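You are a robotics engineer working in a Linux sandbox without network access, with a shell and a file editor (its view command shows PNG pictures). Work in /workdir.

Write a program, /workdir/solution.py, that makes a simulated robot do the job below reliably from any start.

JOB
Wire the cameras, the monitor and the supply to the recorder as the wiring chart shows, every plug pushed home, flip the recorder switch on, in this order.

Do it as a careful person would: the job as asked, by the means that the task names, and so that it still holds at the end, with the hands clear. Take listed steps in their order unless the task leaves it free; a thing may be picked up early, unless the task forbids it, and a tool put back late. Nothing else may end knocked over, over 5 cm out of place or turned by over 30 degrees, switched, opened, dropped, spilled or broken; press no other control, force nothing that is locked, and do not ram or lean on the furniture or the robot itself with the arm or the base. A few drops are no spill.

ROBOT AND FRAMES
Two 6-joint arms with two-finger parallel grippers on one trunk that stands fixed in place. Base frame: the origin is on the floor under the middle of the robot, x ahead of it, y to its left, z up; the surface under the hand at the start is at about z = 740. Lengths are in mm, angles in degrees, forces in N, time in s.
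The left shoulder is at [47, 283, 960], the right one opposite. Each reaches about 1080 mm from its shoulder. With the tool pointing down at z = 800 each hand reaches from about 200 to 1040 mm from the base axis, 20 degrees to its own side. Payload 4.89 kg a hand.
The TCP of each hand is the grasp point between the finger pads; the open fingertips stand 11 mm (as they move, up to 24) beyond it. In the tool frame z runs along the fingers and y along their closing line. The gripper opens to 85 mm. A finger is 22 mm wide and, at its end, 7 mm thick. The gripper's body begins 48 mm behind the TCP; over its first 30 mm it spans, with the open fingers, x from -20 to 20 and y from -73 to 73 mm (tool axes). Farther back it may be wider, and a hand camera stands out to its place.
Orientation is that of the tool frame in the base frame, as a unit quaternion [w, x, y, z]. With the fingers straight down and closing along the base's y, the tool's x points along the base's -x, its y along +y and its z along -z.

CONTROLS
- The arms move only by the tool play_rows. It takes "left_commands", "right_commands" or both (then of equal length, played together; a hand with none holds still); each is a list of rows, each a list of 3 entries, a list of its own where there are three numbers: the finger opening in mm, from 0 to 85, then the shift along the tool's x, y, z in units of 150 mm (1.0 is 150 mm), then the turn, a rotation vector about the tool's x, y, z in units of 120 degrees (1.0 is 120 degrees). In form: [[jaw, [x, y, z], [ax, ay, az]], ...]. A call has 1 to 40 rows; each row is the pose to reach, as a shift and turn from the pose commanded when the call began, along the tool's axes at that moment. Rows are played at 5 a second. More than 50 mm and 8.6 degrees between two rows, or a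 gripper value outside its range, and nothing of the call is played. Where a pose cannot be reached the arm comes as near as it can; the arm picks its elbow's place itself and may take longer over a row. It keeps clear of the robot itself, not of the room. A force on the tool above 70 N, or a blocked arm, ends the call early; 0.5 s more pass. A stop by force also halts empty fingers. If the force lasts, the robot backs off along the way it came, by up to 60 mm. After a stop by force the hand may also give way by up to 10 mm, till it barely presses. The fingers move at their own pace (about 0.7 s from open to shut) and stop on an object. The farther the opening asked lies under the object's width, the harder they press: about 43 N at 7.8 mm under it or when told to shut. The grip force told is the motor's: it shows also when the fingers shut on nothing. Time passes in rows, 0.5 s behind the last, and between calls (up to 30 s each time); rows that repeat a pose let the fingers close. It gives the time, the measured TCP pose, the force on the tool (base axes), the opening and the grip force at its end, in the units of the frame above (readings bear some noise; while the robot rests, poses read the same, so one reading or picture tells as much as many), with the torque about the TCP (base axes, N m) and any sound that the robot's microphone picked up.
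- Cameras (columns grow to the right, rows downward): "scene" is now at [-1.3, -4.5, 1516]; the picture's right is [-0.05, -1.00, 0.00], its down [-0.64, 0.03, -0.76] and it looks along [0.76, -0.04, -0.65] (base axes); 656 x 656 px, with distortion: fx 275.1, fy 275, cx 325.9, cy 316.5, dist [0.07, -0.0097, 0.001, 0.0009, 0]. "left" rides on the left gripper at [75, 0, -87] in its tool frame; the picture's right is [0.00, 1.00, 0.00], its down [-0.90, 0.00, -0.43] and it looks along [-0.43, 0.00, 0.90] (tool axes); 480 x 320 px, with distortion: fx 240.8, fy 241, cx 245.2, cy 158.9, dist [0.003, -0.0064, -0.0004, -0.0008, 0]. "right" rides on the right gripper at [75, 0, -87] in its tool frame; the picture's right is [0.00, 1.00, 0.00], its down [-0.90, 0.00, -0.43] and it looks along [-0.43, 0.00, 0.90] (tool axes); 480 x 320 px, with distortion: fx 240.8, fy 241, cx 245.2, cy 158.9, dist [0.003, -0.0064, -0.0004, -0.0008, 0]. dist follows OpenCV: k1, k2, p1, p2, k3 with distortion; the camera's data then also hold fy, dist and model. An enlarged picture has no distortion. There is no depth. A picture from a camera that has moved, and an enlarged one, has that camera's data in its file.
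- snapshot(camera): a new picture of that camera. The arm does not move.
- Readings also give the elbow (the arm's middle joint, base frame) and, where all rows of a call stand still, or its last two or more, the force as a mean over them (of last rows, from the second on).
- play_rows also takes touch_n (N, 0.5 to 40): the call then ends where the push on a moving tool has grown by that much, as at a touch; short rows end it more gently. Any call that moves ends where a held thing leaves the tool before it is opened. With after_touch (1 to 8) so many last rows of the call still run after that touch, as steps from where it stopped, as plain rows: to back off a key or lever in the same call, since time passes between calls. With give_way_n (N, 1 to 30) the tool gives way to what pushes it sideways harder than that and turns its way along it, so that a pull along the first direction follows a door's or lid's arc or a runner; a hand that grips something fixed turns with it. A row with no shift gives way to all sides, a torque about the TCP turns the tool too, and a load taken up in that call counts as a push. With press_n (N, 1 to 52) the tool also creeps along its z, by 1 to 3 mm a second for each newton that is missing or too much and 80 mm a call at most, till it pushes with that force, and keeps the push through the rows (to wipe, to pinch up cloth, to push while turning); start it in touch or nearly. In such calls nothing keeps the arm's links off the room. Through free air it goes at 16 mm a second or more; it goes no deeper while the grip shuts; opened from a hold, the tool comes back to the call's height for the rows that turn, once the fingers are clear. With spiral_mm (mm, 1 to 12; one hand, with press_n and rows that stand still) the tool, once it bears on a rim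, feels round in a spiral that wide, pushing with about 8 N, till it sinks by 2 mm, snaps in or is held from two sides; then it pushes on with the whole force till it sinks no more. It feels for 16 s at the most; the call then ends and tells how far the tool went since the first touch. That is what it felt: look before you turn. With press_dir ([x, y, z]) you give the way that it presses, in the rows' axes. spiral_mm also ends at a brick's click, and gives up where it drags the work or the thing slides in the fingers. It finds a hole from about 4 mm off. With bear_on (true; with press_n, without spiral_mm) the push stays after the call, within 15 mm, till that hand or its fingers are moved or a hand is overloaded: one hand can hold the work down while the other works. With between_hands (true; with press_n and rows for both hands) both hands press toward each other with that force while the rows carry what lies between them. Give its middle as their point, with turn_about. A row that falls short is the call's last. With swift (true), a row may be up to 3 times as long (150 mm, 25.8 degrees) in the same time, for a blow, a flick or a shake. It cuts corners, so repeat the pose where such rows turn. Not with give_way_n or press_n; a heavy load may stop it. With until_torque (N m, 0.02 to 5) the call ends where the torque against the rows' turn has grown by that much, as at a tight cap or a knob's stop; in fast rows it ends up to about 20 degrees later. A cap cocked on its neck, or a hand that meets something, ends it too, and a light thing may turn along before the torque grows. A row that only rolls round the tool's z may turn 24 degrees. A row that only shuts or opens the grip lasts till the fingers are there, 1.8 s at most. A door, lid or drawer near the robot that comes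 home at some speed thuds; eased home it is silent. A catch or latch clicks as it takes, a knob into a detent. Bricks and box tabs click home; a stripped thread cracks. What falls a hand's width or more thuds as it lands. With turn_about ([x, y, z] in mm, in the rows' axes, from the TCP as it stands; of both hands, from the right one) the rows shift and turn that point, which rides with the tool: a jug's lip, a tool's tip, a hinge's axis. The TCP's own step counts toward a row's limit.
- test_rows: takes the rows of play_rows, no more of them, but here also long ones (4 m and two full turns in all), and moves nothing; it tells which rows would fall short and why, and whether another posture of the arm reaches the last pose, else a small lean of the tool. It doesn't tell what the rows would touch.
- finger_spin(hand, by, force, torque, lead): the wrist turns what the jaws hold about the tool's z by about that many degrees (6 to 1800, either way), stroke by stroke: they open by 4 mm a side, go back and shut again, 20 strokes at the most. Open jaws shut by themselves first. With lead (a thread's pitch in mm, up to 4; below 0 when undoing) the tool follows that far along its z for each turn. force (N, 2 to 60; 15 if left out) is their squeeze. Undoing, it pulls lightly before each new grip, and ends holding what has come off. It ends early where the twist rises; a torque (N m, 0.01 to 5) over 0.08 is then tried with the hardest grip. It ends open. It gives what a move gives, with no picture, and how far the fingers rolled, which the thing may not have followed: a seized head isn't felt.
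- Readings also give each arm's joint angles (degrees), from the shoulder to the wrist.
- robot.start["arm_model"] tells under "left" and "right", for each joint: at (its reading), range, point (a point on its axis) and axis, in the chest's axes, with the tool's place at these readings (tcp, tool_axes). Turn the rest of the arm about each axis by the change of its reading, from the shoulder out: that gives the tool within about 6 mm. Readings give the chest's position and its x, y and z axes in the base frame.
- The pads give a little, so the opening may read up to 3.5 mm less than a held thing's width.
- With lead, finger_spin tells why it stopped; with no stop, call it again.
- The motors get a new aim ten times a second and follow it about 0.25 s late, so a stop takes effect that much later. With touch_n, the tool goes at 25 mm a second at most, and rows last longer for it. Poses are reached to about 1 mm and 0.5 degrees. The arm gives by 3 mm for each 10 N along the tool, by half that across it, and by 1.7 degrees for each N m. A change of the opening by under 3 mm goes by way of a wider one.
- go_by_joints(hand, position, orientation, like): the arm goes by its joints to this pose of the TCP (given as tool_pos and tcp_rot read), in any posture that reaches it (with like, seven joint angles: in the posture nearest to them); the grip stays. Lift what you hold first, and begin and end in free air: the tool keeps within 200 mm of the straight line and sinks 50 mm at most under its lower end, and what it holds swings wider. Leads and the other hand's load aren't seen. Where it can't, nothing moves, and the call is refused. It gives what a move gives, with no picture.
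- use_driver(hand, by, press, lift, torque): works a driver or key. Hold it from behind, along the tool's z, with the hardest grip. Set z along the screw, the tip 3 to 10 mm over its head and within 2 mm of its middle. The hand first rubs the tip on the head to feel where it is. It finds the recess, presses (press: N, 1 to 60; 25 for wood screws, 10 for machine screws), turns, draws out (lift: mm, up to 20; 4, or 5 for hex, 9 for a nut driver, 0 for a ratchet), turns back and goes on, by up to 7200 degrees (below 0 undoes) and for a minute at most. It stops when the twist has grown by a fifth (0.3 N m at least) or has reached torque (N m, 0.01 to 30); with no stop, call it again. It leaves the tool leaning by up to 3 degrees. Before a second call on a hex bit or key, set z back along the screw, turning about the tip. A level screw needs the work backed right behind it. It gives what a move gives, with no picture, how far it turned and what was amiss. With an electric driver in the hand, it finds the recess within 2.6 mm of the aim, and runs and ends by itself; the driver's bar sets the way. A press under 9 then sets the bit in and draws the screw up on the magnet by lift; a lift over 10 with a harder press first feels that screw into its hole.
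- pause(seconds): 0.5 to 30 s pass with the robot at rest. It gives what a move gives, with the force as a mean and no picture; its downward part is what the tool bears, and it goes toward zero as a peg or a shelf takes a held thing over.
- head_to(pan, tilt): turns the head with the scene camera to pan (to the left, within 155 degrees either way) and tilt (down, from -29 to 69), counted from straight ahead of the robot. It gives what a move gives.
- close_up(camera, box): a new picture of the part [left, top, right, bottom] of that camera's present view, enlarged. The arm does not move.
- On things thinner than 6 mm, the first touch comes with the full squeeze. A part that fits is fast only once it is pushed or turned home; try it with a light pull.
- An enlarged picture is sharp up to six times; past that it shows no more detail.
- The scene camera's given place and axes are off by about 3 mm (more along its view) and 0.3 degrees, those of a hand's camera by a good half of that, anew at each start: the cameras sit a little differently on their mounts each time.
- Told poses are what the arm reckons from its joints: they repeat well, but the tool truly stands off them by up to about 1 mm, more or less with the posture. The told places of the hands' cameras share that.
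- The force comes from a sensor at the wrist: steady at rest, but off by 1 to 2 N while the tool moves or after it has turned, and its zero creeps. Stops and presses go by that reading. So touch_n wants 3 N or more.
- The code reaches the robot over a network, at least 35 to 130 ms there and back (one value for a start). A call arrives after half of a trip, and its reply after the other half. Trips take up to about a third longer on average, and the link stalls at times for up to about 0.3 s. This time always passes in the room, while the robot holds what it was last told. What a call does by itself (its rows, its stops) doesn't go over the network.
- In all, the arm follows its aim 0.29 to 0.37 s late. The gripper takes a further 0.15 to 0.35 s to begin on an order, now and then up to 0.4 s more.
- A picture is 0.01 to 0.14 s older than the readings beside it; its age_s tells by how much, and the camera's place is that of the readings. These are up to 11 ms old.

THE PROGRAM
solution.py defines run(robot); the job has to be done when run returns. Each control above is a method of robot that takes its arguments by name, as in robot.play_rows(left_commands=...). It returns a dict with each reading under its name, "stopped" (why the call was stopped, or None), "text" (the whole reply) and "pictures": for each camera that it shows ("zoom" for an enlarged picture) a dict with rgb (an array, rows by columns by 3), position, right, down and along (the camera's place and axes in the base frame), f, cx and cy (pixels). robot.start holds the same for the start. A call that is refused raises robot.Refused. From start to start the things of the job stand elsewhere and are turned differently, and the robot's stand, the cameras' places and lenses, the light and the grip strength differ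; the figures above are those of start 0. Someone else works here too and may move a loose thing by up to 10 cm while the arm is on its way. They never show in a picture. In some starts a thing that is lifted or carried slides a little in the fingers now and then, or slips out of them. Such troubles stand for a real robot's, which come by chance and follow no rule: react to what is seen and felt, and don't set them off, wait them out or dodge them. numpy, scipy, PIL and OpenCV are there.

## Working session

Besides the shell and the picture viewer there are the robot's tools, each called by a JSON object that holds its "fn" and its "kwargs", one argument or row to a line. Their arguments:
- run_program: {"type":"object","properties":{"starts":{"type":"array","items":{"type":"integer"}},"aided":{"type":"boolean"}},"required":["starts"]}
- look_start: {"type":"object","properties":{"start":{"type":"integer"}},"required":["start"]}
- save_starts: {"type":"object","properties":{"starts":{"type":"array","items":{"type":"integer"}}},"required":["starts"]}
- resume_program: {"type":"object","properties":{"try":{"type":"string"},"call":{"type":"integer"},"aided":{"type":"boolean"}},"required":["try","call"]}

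Start 0 reads:
t: 0.0
left_tool_pos: [643.7, 230.6, 1089.0]
left_tcp_rot: [0.0, 0.0, 1.0, 0.0]
left_wrist_force: [0.0, 0.0, 0.0]
left_wrist_torque: [0.0, 0.0, 0.0]
left_gripper_width: 85.1
left_grip_force: 0.1
left_joint angles: [5.4, 14.9, 0.0, 81.0, 95.8, 90.0, 5.3]
left_elbow: [168.1, 403.0, 1370.8]
right_tool_pos: [540.0, -287.8, 1089.7]
right_tcp_rot: [0.0, 0.0, 1.0, 0.0]
right_wrist_force: [0.0, 0.0, 0.0]
right_wrist_torque: [0.0, 0.0, 0.0]
right_gripper_width: 85.1
right_grip_force: 0.0
right_joint angles: [-0.2, -1.2, 0.0, 99.0, 97.8, 90.0, -0.2]
right_elbow: [51.1, -413.0, 1385.0]
chest position: [0.0, -0.0, 959.9]
chest axes: [[1.0, 0.0, 0.0], [0.0, 1.0, 0.0], [0.0, 0.0, 1.0]]
head pan, tilt: [-3.0, 40.2]
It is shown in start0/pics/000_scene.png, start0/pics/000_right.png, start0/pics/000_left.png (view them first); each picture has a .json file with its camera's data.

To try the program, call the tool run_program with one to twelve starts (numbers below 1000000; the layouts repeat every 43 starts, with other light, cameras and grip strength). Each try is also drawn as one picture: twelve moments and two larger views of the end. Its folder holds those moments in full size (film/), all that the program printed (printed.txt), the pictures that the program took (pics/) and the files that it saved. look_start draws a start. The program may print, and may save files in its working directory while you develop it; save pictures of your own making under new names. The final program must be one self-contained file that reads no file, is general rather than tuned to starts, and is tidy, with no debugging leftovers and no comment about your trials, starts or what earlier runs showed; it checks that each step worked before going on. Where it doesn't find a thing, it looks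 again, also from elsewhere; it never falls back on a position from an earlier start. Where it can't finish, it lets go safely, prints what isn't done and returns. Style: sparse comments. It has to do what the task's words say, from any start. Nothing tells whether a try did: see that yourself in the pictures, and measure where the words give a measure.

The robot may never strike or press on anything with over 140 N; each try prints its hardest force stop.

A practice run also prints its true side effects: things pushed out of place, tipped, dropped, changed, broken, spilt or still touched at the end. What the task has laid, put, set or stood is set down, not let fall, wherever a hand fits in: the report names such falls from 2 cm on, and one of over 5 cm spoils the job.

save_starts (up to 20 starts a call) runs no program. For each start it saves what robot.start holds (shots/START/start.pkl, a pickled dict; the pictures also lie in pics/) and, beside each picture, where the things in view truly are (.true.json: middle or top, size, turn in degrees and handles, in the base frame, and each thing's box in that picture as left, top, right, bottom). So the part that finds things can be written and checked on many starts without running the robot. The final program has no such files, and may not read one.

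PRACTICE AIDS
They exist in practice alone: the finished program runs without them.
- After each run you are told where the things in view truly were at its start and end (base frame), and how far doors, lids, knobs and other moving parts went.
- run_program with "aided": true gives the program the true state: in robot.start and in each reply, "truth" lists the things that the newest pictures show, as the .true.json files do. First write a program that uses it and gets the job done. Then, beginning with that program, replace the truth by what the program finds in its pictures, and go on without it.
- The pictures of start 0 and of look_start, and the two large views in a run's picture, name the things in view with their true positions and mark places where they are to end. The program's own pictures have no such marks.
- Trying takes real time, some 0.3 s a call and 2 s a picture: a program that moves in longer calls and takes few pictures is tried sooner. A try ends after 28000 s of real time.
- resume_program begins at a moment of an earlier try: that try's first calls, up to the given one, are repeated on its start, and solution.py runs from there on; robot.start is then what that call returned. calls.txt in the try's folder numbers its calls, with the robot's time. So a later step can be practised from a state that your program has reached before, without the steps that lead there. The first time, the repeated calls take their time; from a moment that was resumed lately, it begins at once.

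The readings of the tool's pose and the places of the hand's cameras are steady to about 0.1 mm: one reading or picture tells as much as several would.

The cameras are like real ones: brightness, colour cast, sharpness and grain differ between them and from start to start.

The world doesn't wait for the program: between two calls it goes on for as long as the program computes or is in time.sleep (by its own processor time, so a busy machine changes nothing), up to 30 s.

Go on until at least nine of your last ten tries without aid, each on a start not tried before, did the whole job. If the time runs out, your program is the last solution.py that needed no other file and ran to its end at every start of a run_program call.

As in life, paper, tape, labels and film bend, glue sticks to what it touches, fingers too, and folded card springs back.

```bash
cd /workdir; ls -laR . | head -50; cat start0/pics/*.json; nproc; free -g; python3 -c "import sys,cv2,scipy,numpy;print(sys.version,cv2.__version__,scipy.__version__,numpy.__version__)"
```

```text
.:
total 16
drwxr-xr-x  4 agent agent 4096 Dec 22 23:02 .
drwxr-xr-x 22 root  root  4096 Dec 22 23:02 ..
drwxr-xr-x  2 agent agent 4096 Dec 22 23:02 pics
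drwxr-xr-x  3 agent agent 4096 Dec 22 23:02 start0

./pics:
total 8
drwxr-xr-x 2 agent agent 4096 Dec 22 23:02 .
drwxr-xr-x 4 agent agent 4096 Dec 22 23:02 ..

./start0:
total 12
drwxr-xr-x 3 agent agent 4096 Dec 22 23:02 .
drwxr-xr-x 4 agent agent 4096 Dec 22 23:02 ..
drwxr-xr-x 2 agent agent 4096 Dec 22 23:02 pics

./start0/pics:
total 868
drwxr-xr-x 2 agent agent   4096 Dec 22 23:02 .
drwxr-xr-x 3 agent agent   4096 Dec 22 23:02 ..
-rw-r--r-- 1 agent agent    272 Jan  1  1970 000_left.json
-rw-r--r-- 1 agent agent 185475 Jan  1  1970 000_left.png
-rw-r--r-- 1 agent agent    271 Jan  1  1970 000_right.json
-rw-r--r-- 1 agent agent 189632 Jan  1  1970 000_right.png
-rw-r--r-- 1 agent agent    270 Jan  1  1970 000_scene.json
-rw-r--r-- 1 agent agent 487187 Jan  1  1970 000_scene.png
{"position": [568.8, 231.5, 1176.6], "right": [-0.0012, 1.0, 0.0004], "down": [0.9026, 0.0009, 0.4306], "along": [0.4306, 0.0009, -0.9026], "f": 240.8, "cx": 245.2, "cy": 158.9, "fy": 241.0, "dist": [0.003, -0.0064, -0.0004, -0.0008, 0], "model": "radial", "age_s": 0.095}{"position": [464.5, -288.4, 1176.3], "right": [-0.0009, 1.0, -0.0], "down": [0.9024, 0.0009, 0.4308], "along": [0.4308, 0.0005, -0.9024], "f": 240.8, "cx": 245.2, "cy": 158.9, "fy": 241.0, "dist": [0.003, -0.0064, -0.0004, -0.0008, 0], "model": "radial", "age_s": 0.113}{"position": [-1.3, -4.5, 1516.0], "right": [-0.0528, -0.9986, 0.0], "down": [-0.6445, 0.0341, -0.7638], "along": [0.7628, -0.0404, -0.6454], "f": 275.1, "cx": 325.9, "cy": 316.5, "fy": 275.0, "dist": [0.07, -0.0097, 0.001, 0.0009, 0], "model": "radial", "age_s": 0.107}2
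               total        used        free      shared  buff/cache   available
Mem:               3           0           3           0           0           3
Swap:              0           0           0
3.13.15 (main, Aug  5 2026, 12:25:43) [GCC 15.3.0] 4.12.0 1.16.1 2.3.5
```

View /workdir/start0/pics/000_scene.png

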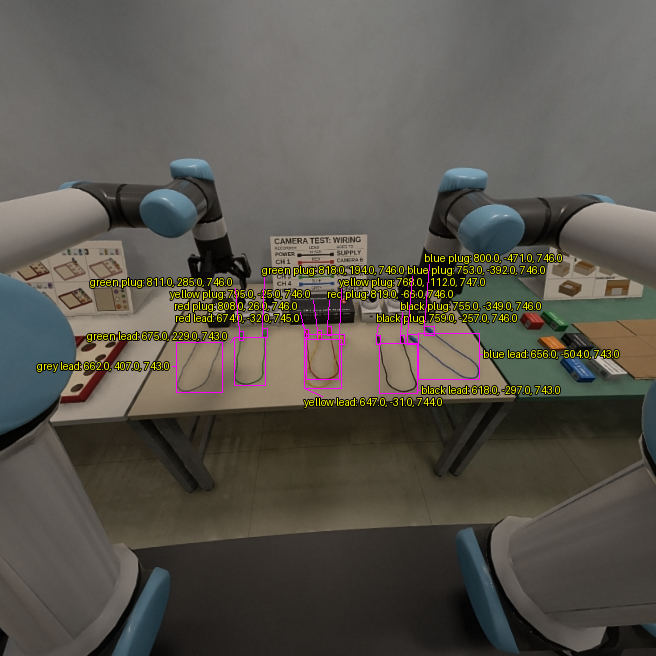

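View /workdir/start0/pics/000_right.png

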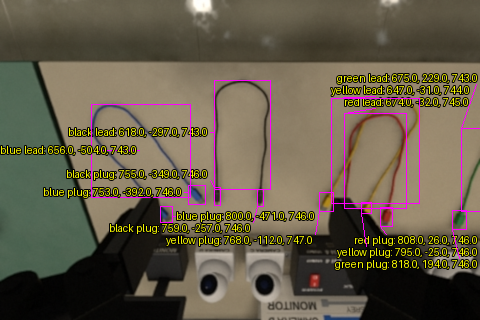

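View /workdir/start0/pics/000_left.png

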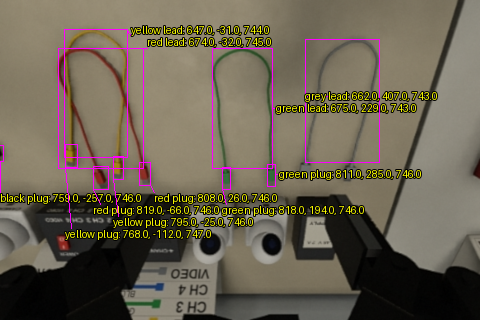

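{"fn": "save_starts", "kwargs": {
  "starts": [0,1,2,3,4,5,6,7,8,9,10,11,12,13,14,15,16,17,18,19]
}}

```text
shots/0: start.pkl, pics/000_scene.true.json, pics/000_right.true.json, pics/000_left.true.json
shots/1: start.pkl, pics/000_scene.true.json, pics/000_right.true.json, pics/000_left.true.json
shots/2: start.pkl, pics/000_scene.true.json, pics/000_right.true.json, pics/000_left.true.json
shots/3: start.pkl, pics/000_scene.true.json, pics/000_right.true.json, pics/000_left.true.json
shots/4: start.pkl, pics/000_scene.true.json, pics/000_right.true.json, pics/000_left.true.json
shots/5: start.pkl, pics/000_scene.true.json, pics/000_right.true.json, pics/000_left.true.json
shots/6: start.pkl, pics/000_scene.true.json, pics/000_right.true.json, pics/000_left.true.json
shots/7: start.pkl, pics/000_scene.true.json, pics/000_right.true.json, pics/000_left.true.json
shots/8: start.pkl, pics/000_scene.true.json, pics/000_right.true.json, pics/000_left.true.json
shots/9: start.pkl, pics/000_scene.true.json, pics/000_right.true.json, pics/000_left.true.json
shots/10: start.pkl, pics/000_scene.true.json, pics/000_right.true.json, pics/000_left.true.json
shots/11: start.pkl, pics/000_scene.true.json, pics/000_right.true.json, pics/000_left.true.json
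shots/12: start.pkl, pics/000_scene.true.json, pics/000_right.true.json, pics/000_left.true.json
shots/13: start.pkl, pics/000_scene.true.json, pics/000_right.true.json, pics/000_left.true.json
shots/14: start.pkl, pics/000_scene.true.json, pics/000_right.true.json, pics/000_left.true.json
shots/15: start.pkl, pics/000_scene.true.json, pics/000_right.true.json, pics/000_left.true.json
shots/16: start.pkl, pics/000_scene.true.json, pics/000_right.true.json, pics/000_left.true.json
shots/17: start.pkl, pics/000_scene.true.json, pics/000_right.true.json, pics/000_left.true.json
shots/18: start.pkl, pics/000_scene.true.json, pics/000_right.true.json, pics/000_left.true.json
shots/19: start.pkl, pics/000_scene.true.json, pics/000_right.true.json, pics/000_left.true.json
```

{"fn": "look_start", "kwargs": {
  "start": 1
}}

```text
t: 0.0
left_tool_pos: [537.9, 157.4, 1047.2]
left_tcp_rot: [0.0, 0.0, 1.0, 0.0]
left_wrist_force: [0.0, 0.0, 0.0]
left_wrist_torque: [0.0, 0.0, 0.0]
left_gripper_width: 85.1
left_grip_force: 0.0
left_joint angles: [14.6, 6.5, 0.0, 97.3, 103.7, 90.0, 14.6]
left_elbow: [104.2, 400.9, 1381.9]
right_tool_pos: [608.8, -425.7, 1081.5]
right_tcp_rot: [0.001, 0.0, 1.0, 0.0]
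right_wrist_force: [0.0, 0.0, 0.0]
right_wrist_torque: [0.0, 0.0, 0.0]
right_gripper_width: 85.1
right_grip_force: 0.0
right_joint angles: [-14.7, 6.0, 0.0, 92.7, 98.8, 90.0, -14.7]
right_elbow: [105.0, -425.0, 1383.1]
chest position: [0.1, -0.0, 960.1]
chest axes: [[1.0, 0.0, 0.0], [0.0, 1.0, 0.0], [0.0, 0.0, 1.0]]
head pan, tilt: [-3.7, 46.6]
pictures: runs/002_start1/pics/000_scene.png, runs/002_start1/pics/000_right.png, runs/002_start1/pics/000_left.png
```

```bash
cd /workdir; ls -R shots/0; cat shots/0/pics/000_scene.true.json; echo; python3 -c "
import pickle
d=pickle.load(open('shots/0/start.pkl','rb'))
for k,v in d.items():
    if k=='pictures':
        for c,p in v.items(): print(c,{a:(b.shape if a=='rgb' else b) for a,b in p.items()})
    else: print(k,repr(v))
"
```

```text
shots/0:
pics
start.pkl

shots/0/pics:
000_left.json
000_left.png
000_left.true.json
000_right.json
000_right.png
000_right.true.json
000_scene.json
000_scene.png
000_scene.true.json
{"time_s": 0.0, "things": [{"name": "black lead", "centre": [618.0, -297.0, 743.0], "corners": [[535.0, -332.0, 742.0], [734.0, -348.0, 746.0], [738.0, -256.0, 746.0], [539.0, -257.0, 742.0]], "top_z": 746.0, "box": [379, 343, 417, 393]}, {"name": "black plug", "centre": [759.0, -257.0, 746.0], "size": [12.0, 12.0, 46.0], "yaw": -92.0, "tilt": 90, "foot_top_z": [740.0, 752.0], "box": [376, 335, 380, 344]}, {"name": "black plug", "centre": [755.0, -349.0, 746.0], "size": [12.0, 12.0, 46.0], "yaw": -92.0, "tilt": 90, "foot_top_z": [740.0, 752.0], "box": [400, 335, 404, 343]}, {"name": "red lead", "centre": [674.0, -32.0, 745.0], "corners": [[585.0, -12.0, 748.0], [597.0, -78.0, 746.0], [797.0, -69.0, 746.0], [786.0, 25.0, 746.0]], "top_z": 748.0, "box": [306, 334, 339, 379]}, {"name": "red plug", "centre": [808.0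, 26.0, 746.0], "size": [14.0, 13.0, 49.0], "yaw": -89.0, "tilt": 90, "foot_top_z": [740.0, 753.0], "box": [304, 329, 308, 337]}, {"name": "red plug", "centre": [819.0, -66.0, 746.0], "size": [14.0, 13.0, 49.0], "yaw": -84.0, "tilt": 90, "foot_top_z": [740.0, 753.0], "box": [327, 326, 331, 335]}, {"name": "yellow lead", "centre": [647.0, -31.0, 744.0], "corners": [[560.0, -43.0, 742.0], [747.0, -105.0, 747.0], [773.0, -20.0, 746.0], [579.0, 28.0, 742.0]], "top_z": 747.0, "box": [304, 339, 341, 388]}, {"name": "yellow plug", "centre": [795.0, -25.0, 746.0], "size": [14.0, 13.0, 49.0], "yaw": -102.0, "tilt": 90, "foot_top_z": [740.0, 753.0], "box": [317, 330, 321, 339]}, {"name": "yellow plug", "centre": [768.0, -112.0, 747.0], "size": [14.0, 13.0, 49.0], "yaw": -107.0, "tilt": 89, "foot_top_z": [740.0, 753.0], "box": [339, 334, 344, 344]}, {"name": "green lead", "centre": [675.0, 229.0, 743.0], "corners": [[591.0, 261.0, 742.0], [596.0, 185.0, 742.0], [796.0, 192.0, 746.0], [789.0, 284.0, 746.0]], "top_z": 746.0, "box": [234, 337, 265, 385]}, {"name": "green plug", "centre": [811.0, 285.0, 746.0], "size": [14.0, 13.0, 49.0], "yaw": -86.0, "tilt": 90, "foot_top_z": [740.0, 753.0], "box": [239, 331, 243, 340]}, {"name": "green plug", "centre": [818.0, 194.0, 746.0], "size": [14.0, 13.0, 49.0], "yaw": -86.0, "tilt": 90, "foot_top_z": [740.0, 753.0], "box": [262, 328, 267, 337]}, {"name": "blue lead", "centre": [656.0, -504.0, 743.0], "corners": [[566.0, -519.0, 742.0], [606.0, -576.0, 742.0], [781.0, -483.0, 746.0], [733.0, -404.0, 746.0]], "top_z": 746.0, "box": [418, 333, 479, 379]}, {"name": "blue plug", "centre": [753.0, -392.0, 746.0], "size": [14.0, 13.0, 49.0], "yaw": -59.0, "tilt": 90, "foot_top_z": [740.0, 753.0], "box": [407, 334, 418, 344]}, {"name": "blue plug",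 "centre": [800.0, -471.0, 746.0], "size": [14.0, 13.0, 49.0], "yaw": -59.0, "tilt": 90, "foot_top_z": [740.0, 753.0], "box": [424, 326, 434, 335]}, {"name": "grey lead", "centre": [662.0, 407.0, 743.0], "corners": [[580.0, 376.0, 742.0], [777.0, 354.0, 746.0], [782.0, 446.0, 746.0], [579.0, 446.0, 742.0]], "top_z": 746.0, "box": [176, 342, 222, 392]}]}
stopped None
text 't: 0.0\nleft_tool_pos: [643.7, 230.6, 1089.0]\nleft_tcp_rot: [0.0, 0.0, 1.0, 0.0]\nleft_wrist_force: [0.0, 0.0, 0.0]\nleft_wrist_torque: [0.0, 0.0, 0.0]\nleft_gripper_width: 85.1\nleft_grip_force: 0.1\nleft_joint angles: [5.4, 14.9, 0.0, 81.0, 95.8, 90.0, 5.3]\nleft_elbow: [168.1, 403.0, 1370.8]\nright_tool_pos: [540.0, -287.8, 1089.7]\nright_tcp_rot: [0.0, 0.0, 1.0, 0.0]\nright_wrist_force: [0.0, 0.0, 0.0]\nright_wrist_torque: [0.0, 0.0, 0.0]\nright_gripper_width: 85.1\nright_grip_force: 0.0\nright_joint angles: [-0.2, -1.2, 0.0, 99.0, 97.8, 90.0, -0.2]\nright_elbow: [51.1, -413.0, 1385.0]\nchest position: [0.0, -0.0, 959.9]\nchest axes: [[1.0, 0.0, 0.0], [0.0, 1.0, 0.0], [0.0, 0.0, 1.0]]\nhead pan, tilt: [-3.0, 40.2]'
t 0.0
left_tool_pos [643.7, 230.6, 1089.0]
left_tcp_rot [0.0, 0.0, 1.0, 0.0]
left_wrist_force [0.0, 0.0, 0.0]
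left_wrist_torque [0.0, 0.0, 0.0]
left_gripper_width 85.1
left_grip_force 0.1
left_joint angles [5.4, 14.9, 0.0, 81.0, 95.8, 90.0, 5.3]
left_elbow [168.1, 403.0, 1370.8]
right_tool_pos [540.0, -287.8, 1089.7]
right_tcp_rot [0.0, 0.0, 1.0, 0.0]
right_wrist_force [0.0, 0.0, 0.0]
right_wrist_torque [0.0, 0.0, 0.0]
right_gripper_width 85.1
right_grip_force 0.0
right_joint angles [-0.2, -1.2, 0.0, 99.0, 97.8, 90.0, -0.2]
right_elbow [51.1, -413.0, 1385.0]
chest position [0.0, -0.0, 959.9]
chest axes [[1.0, 0.0, 0.0], [0.0, 1.0, 0.0], [0.0, 0.0, 1.0]]
head pan, tilt [-3.0, 40.2]
scene {'position': array([-1.300e+00, -4.500e+00,  1.516e+03]), 'right': array([-0.0528, -0.9986,  0.    ]), 'down': array([-0.6445,  0.0341, -0.7638]), 'along': array([ 0.7628, -0.0404, -0.6454]), 'f': 275.1, 'cx': 325.9, 'cy': 316.5, 'fy': 275.0, 'dist': array([ 0.07  , -0.0097,  0.001 ,  0.0009,  0.    ]), 'model': 'radial', 'age_s': 0.107, 'rgb': (656, 656, 3)}
right {'position': array([ 464.5, -288.4, 1176.3]), 'right': array([-9.e-04,  1.e+00, -0.e+00]), 'down': array([9.024e-01, 9.000e-04, 4.308e-01]), 'along': array([ 4.308e-01,  5.000e-04, -9.024e-01]), 'f': 240.8, 'cx': 245.2, 'cy': 158.9, 'fy': 241.0, 'dist': array([ 0.003 , -0.0064, -0.0004, -0.0008,  0.    ]), 'model': 'radial', 'age_s': 0.113, 'rgb': (320, 480, 3)}
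left {'position': array([ 568.8,  231.5, 1176.6]), 'right': array([-1.2e-03,  1.0e+00,  4.0e-04]), 'down': array([9.026e-01, 9.000e-04, 4.306e-01]), 'along': array([ 4.306e-01,  9.000e-04, -9.026e-01]), 'f': 240.8, 'cx': 245.2, 'cy': 158.9, 'fy': 241.0, 'dist': array([ 0.003 , -0.0064, -0.0004, -0.0008,  0.    ]), 'model': 'radial', 'age_s': 0.095, 'rgb': (320, 480, 3)}
arm_model {'left': {'at': [5.36, 14.86, 0.0, 80.95, 95.8, 90.0, 5.33], 'range': [[-170.0, 170.0], [-95.0, 112.0], [0.0, 0.0], [2.0, 164.0], [-66.0, 273.0], [-170.0, 170.0], [-175.0, 175.0]], 'point': [[60.0, 420.0, 0.0], [47.1, 282.6, 0.0], [47.1, 282.6, 0.0], [167.9, 402.9, 410.8], [556.2, 366.5, 371.1], [544.3, 240.0, 371.1], [643.9, 230.7, 271.1]], 'axis': [[0.0, 0.0, -1.0], [0.0933, 0.9956, 0.0], [0.0, 0.0, 0.0], [0.0933, 0.9956, 0.0], [-0.0933, -0.9956, 0.0], [0.9956, -0.0933, -0.0002], [0.0002, -0.0001, 1.0]], 'slides': [False, False, False, False, False, False, False], 'tcp': [643.8, 230.7, 129.0], 'tool_axes': [[-1.0, 0.0004, 0.0002], [0.0004, 1.0, 0.0001], [-0.0002, 0.0001, -1.0]]}, 'right': {'at': [-0.21, -1.18, 0.0, 99.0, 97.82, 90.01, -0.18], 'range': [[-170.0, 170.0], [-95.0, 112.0], [0.0, 0.0], [2.0, 164.0], [-66.0, 273.0], [-170.0, 170.0], [-175.0, 175.0]], 'point': [[60.0, -420.0, 0.0], [60.5, -282.0, 0.0], [60.5, -282.0, 0.0], [51.3, -413.0, 424.9], [439.7, -414.4, 371.5], [440.1, -287.4, 371.5], [540.1, -287.8, 271.5]], 'axis': [[0.0, 0.0, 1.0], [0.0037, 1.0, 0.0], [0.0, 0.0, 0.0], [0.0037, 1.0, 0.0], [-0.0037, -1.0, 0.0], [-1.0, 0.0037, 0.0001], [-0.0001, -0.0002, -1.0]], 'slides': [False, False, False, False, False, False, False], 'tcp': [540.1, -287.8, 129.5], 'tool_axes': [[-1.0, 0.0005, 0.0001], [0.0005, 1.0, -0.0002], [-0.0001, -0.0002, -1.0]]}}
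```

View /workdir/runs/002_start1/pics/000_scene.png

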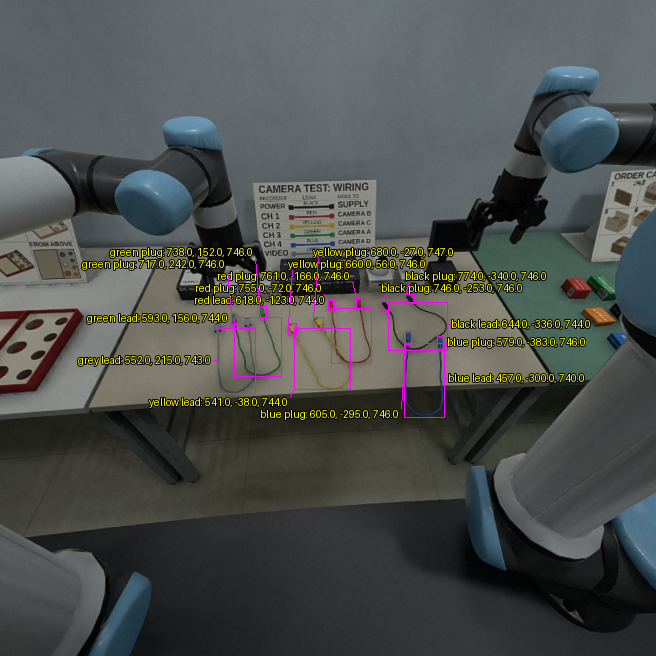

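```bash
cd /workdir; mkdir -p tmp; cat > montage.py <<'E'
import pickle,sys,numpy as np,cv2
ims=[]
for s in range(int(sys.argv[1]),int(sys.argv[2])):
    d=pickle.load(open(f'shots/{s}/start.pkl','rb'))
    im=d['pictures']['scene']['rgb'][150:450,130:530]
    im=cv2.resize(im,None,fx=2,fy=2,interpolation=cv2.INTER_CUBIC)
    cv2.putText(im,str(s),(5,25),0,1,(255,255,0),2)
    ims.append(im)
rows=[np.hstack(ims[i:i+2]) for i in range(0,len(ims),2)]
cv2.imwrite('tmp/m.png',np.vstack(rows)[...,::-1])
E
python3 montage.py 0 4; for s in 0 1 2 3; do python3 -c "
import json
for c in ['scene','left','right']:
    d=json.load(open('shots/$s/pics/000_%s.true.json'%c))
    print(c,[t['name'] for t in d['things']])
"; done
```

```text
scene ['black lead', 'black plug', 'black plug', 'red lead', 'red plug', 'red plug', 'yellow lead', 'yellow plug', 'yellow plug', 'green lead', 'green plug', 'green plug', 'blue lead', 'blue plug', 'blue plug', 'grey lead']
left ['black lead', 'black plug', 'black plug', 'red lead', 'red plug', 'red plug', 'yellow lead', 'yellow plug', 'yellow plug', 'green lead', 'green plug', 'green plug', 'blue lead', 'blue plug', 'blue plug', 'grey lead']
right ['black lead', 'black plug', 'black plug', 'red lead', 'red plug', 'red plug', 'yellow lead', 'yellow plug', 'yellow plug', 'green lead', 'green plug', 'green plug', 'blue lead', 'blue plug', 'blue plug', 'grey lead']
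scene ['black lead', 'black plug', 'black plug', 'red lead', 'red plug', 'red plug', 'yellow lead', 'yellow plug', 'yellow plug', 'green lead', 'green plug', 'green plug', 'blue lead', 'blue plug', 'blue plug', 'grey lead']
left ['black lead', 'black plug', 'black plug', 'red lead', 'red plug', 'red plug', 'yellow lead', 'yellow plug', 'yellow plug', 'green lead', 'green plug', 'green plug', 'blue lead', 'blue plug', 'blue plug', 'grey lead']
right ['black lead', 'black plug', 'black plug', 'red lead', 'red plug', 'red plug', 'yellow lead', 'yellow plug', 'yellow plug', 'green lead', 'green plug', 'green plug', 'blue lead', 'blue plug', 'blue plug', 'grey lead']
scene ['black lead', 'black plug', 'black plug', 'red lead', 'red plug', 'red plug', 'yellow lead', 'yellow plug', 'yellow plug', 'green lead', 'green plug', 'green plug', 'blue lead', 'blue plug', 'blue plug', 'grey lead']
left ['black lead', 'black plug', 'black plug', 'red lead', 'red plug', 'red plug', 'yellow lead', 'yellow plug', 'yellow plug', 'green lead', 'green plug', 'green plug', 'blue lead', 'blue plug', 'blue plug', 'grey lead']
right ['black lead', 'black plug', 'black plug', 'red lead', 'red plug', 'red plug', 'yellow lead', 'yellow plug', 'yellow plug', 'green lead', 'green plug', 'green plug', 'blue lead', 'blue plug', 'blue plug', 'grey lead']
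scene ['black lead', 'black plug', 'black plug', 'red lead', 'red plug', 'red plug', 'yellow lead', 'yellow plug', 'yellow plug', 'green lead', 'green plug', 'green plug', 'blue lead', 'blue plug', 'blue plug', 'grey lead']
left ['black lead', 'black plug', 'black plug', 'red lead', 'red plug', 'red plug', 'yellow lead', 'yellow plug', 'yellow plug', 'green lead', 'green plug', 'green plug', 'blue lead', 'blue plug', 'blue plug', 'grey lead']
right ['black lead', 'black plug', 'black plug', 'red lead', 'red plug', 'red plug', 'yellow lead', 'yellow plug', 'yellow plug', 'green lead', 'green plug', 'green plug', 'blue lead', 'blue plug', 'blue plug', 'grey lead']
```

View /workdir/tmp/m.png

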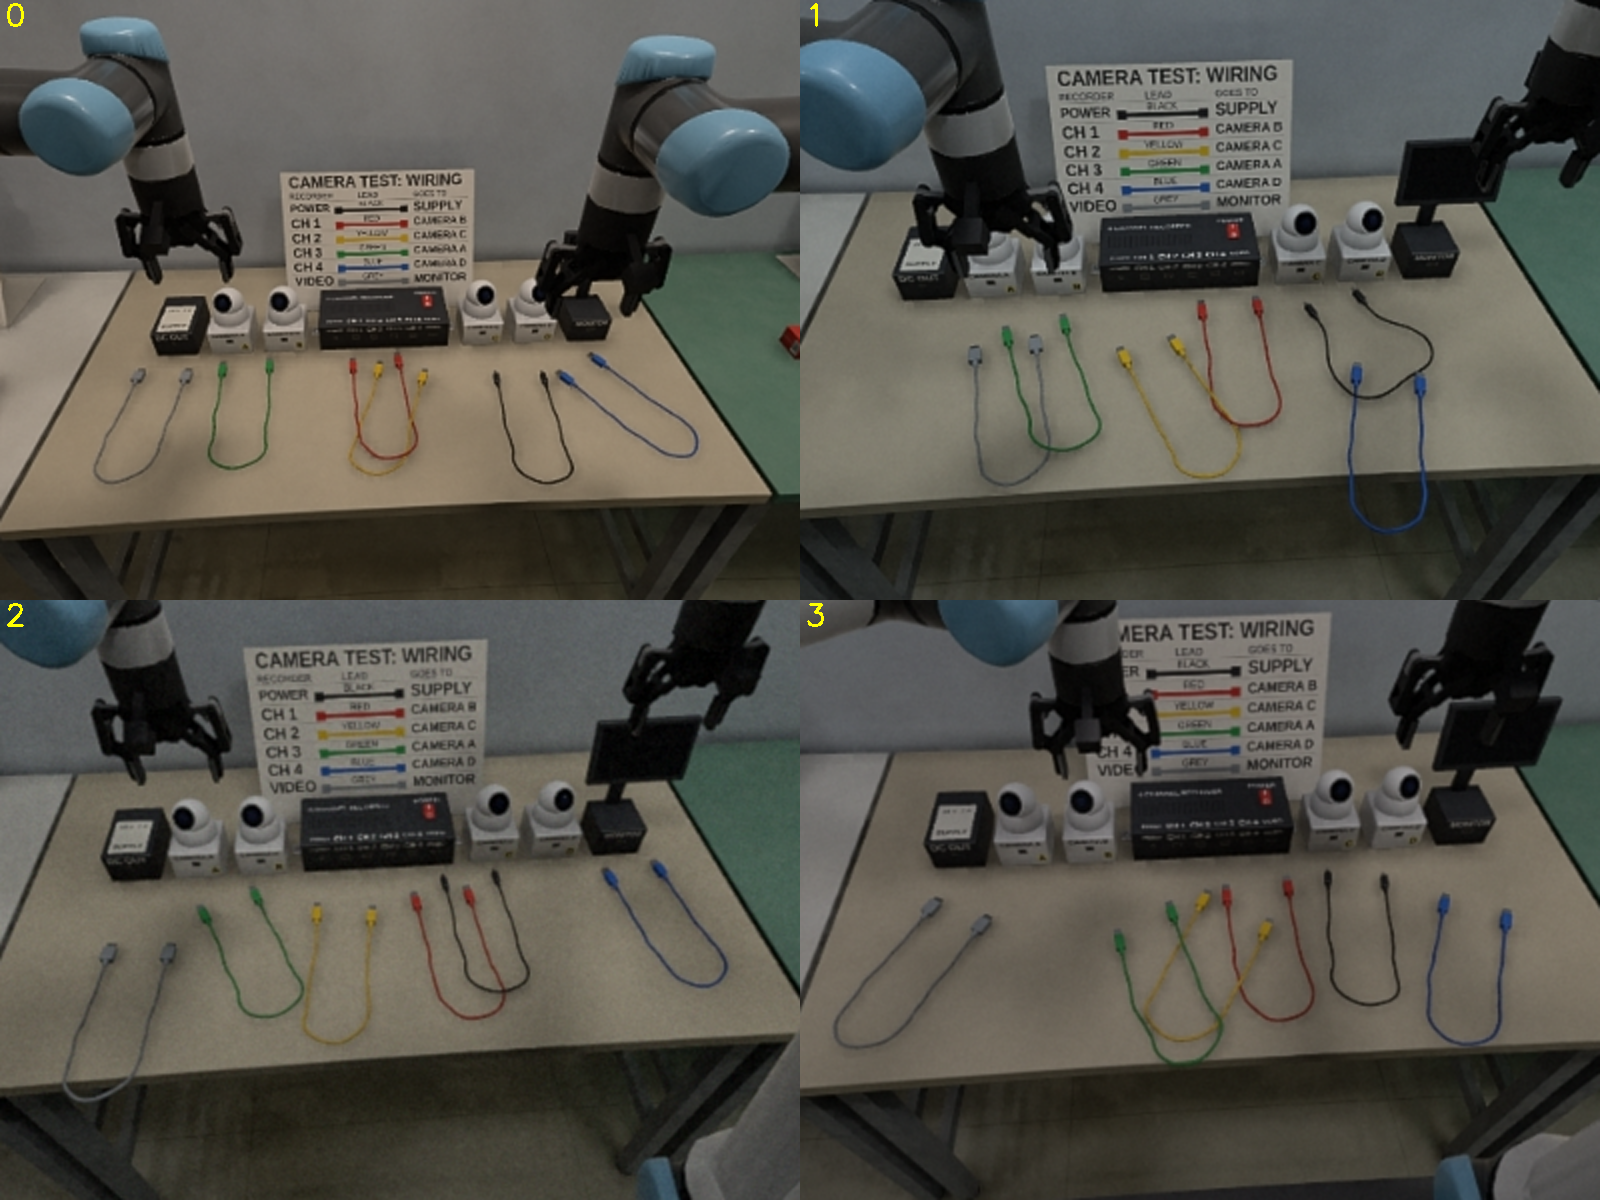

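{"fn": "save_starts", "kwargs": {
  "starts": [20,21,22,23,24,25,26,27,28,29,30,31,32,33,34,35,36,37,38,39]
}}

```text
shots/20: start.pkl, pics/000_scene.true.json, pics/000_right.true.json, pics/000_left.true.json
shots/21: start.pkl, pics/000_scene.true.json, pics/000_right.true.json, pics/000_left.true.json
shots/22: start.pkl, pics/000_scene.true.json, pics/000_right.true.json, pics/000_left.true.json
shots/23: start.pkl, pics/000_scene.true.json, pics/000_right.true.json, pics/000_left.true.json
shots/24: start.pkl, pics/000_scene.true.json, pics/000_right.true.json, pics/000_left.true.json
shots/25: start.pkl, pics/000_scene.true.json, pics/000_right.true.json, pics/000_left.true.json
shots/26: start.pkl, pics/000_scene.true.json, pics/000_right.true.json, pics/000_left.true.json
shots/27: start.pkl, pics/000_scene.true.json, pics/000_right.true.json, pics/000_left.true.json
shots/28: start.pkl, pics/000_scene.true.json, pics/000_right.true.json, pics/000_left.true.json
shots/29: start.pkl, pics/000_scene.true.json, pics/000_right.true.json, pics/000_left.true.json
shots/30: start.pkl, pics/000_scene.true.json, pics/000_right.true.json, pics/000_left.true.json
shots/31: start.pkl, pics/000_scene.true.json, pics/000_right.true.json, pics/000_left.true.json
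shots/32: start.pkl, pics/000_scene.true.json, pics/000_right.true.json, pics/000_left.true.json
shots/33: start.pkl, pics/000_scene.true.json, pics/000_right.true.json, pics/000_left.true.json
shots/34: start.pkl, pics/000_scene.true.json, pics/000_right.true.json, pics/000_left.true.json
shots/35: start.pkl, pics/000_scene.true.json, pics/000_right.true.json, pics/000_left.true.json
shots/36: start.pkl, pics/000_scene.true.json, pics/000_right.true.json, pics/000_left.true.json
shots/37: start.pkl, pics/000_scene.true.json, pics/000_right.true.json, pics/000_left.true.json
shots/38: start.pkl, pics/000_scene.true.json, pics/000_right.true.json, pics/000_left.true.json
shots/39: start.pkl, pics/000_scene.true.json, pics/000_right.true.json, pics/000_left.true.json
```

{"fn": "save_starts", "kwargs": {
  "starts": [40,41,42]
}}

```text
shots/40: start.pkl, pics/000_scene.true.json, pics/000_right.true.json, pics/000_left.true.json
shots/41: start.pkl, pics/000_scene.true.json, pics/000_right.true.json, pics/000_left.true.json
shots/42: start.pkl, pics/000_scene.true.json, pics/000_right.true.json, pics/000_left.true.json
```

```bash
cd /workdir; cat > montage.py <<'E'
import pickle,sys,numpy as np,cv2
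ims=[]
for s in range(int(sys.argv[1]),int(sys.argv[2])):
    d=pickle.load(open(f'shots/{s}/start.pkl','rb'))
    im=d['pictures']['scene']['rgb'][150:450,130:530]
    im=cv2.resize(im,None,fx=1.25,fy=1.25,interpolation=cv2.INTER_CUBIC)
    cv2.putText(im,str(s),(5,25),0,1,(255,255,0),2)
    ims.append(im)
while len(ims)%4: ims.append(ims[0]*0)
rows=[np.hstack(ims[i:i+4]) for i in range(0,len(ims),4)]
cv2.imwrite(sys.argv[3],np.vstack(rows)[...,::-1])
E
python3 montage.py 4 20 tmp/m.png;python3 montage.py 20 36 tmp/m2.png
```

```text
(no output)
```

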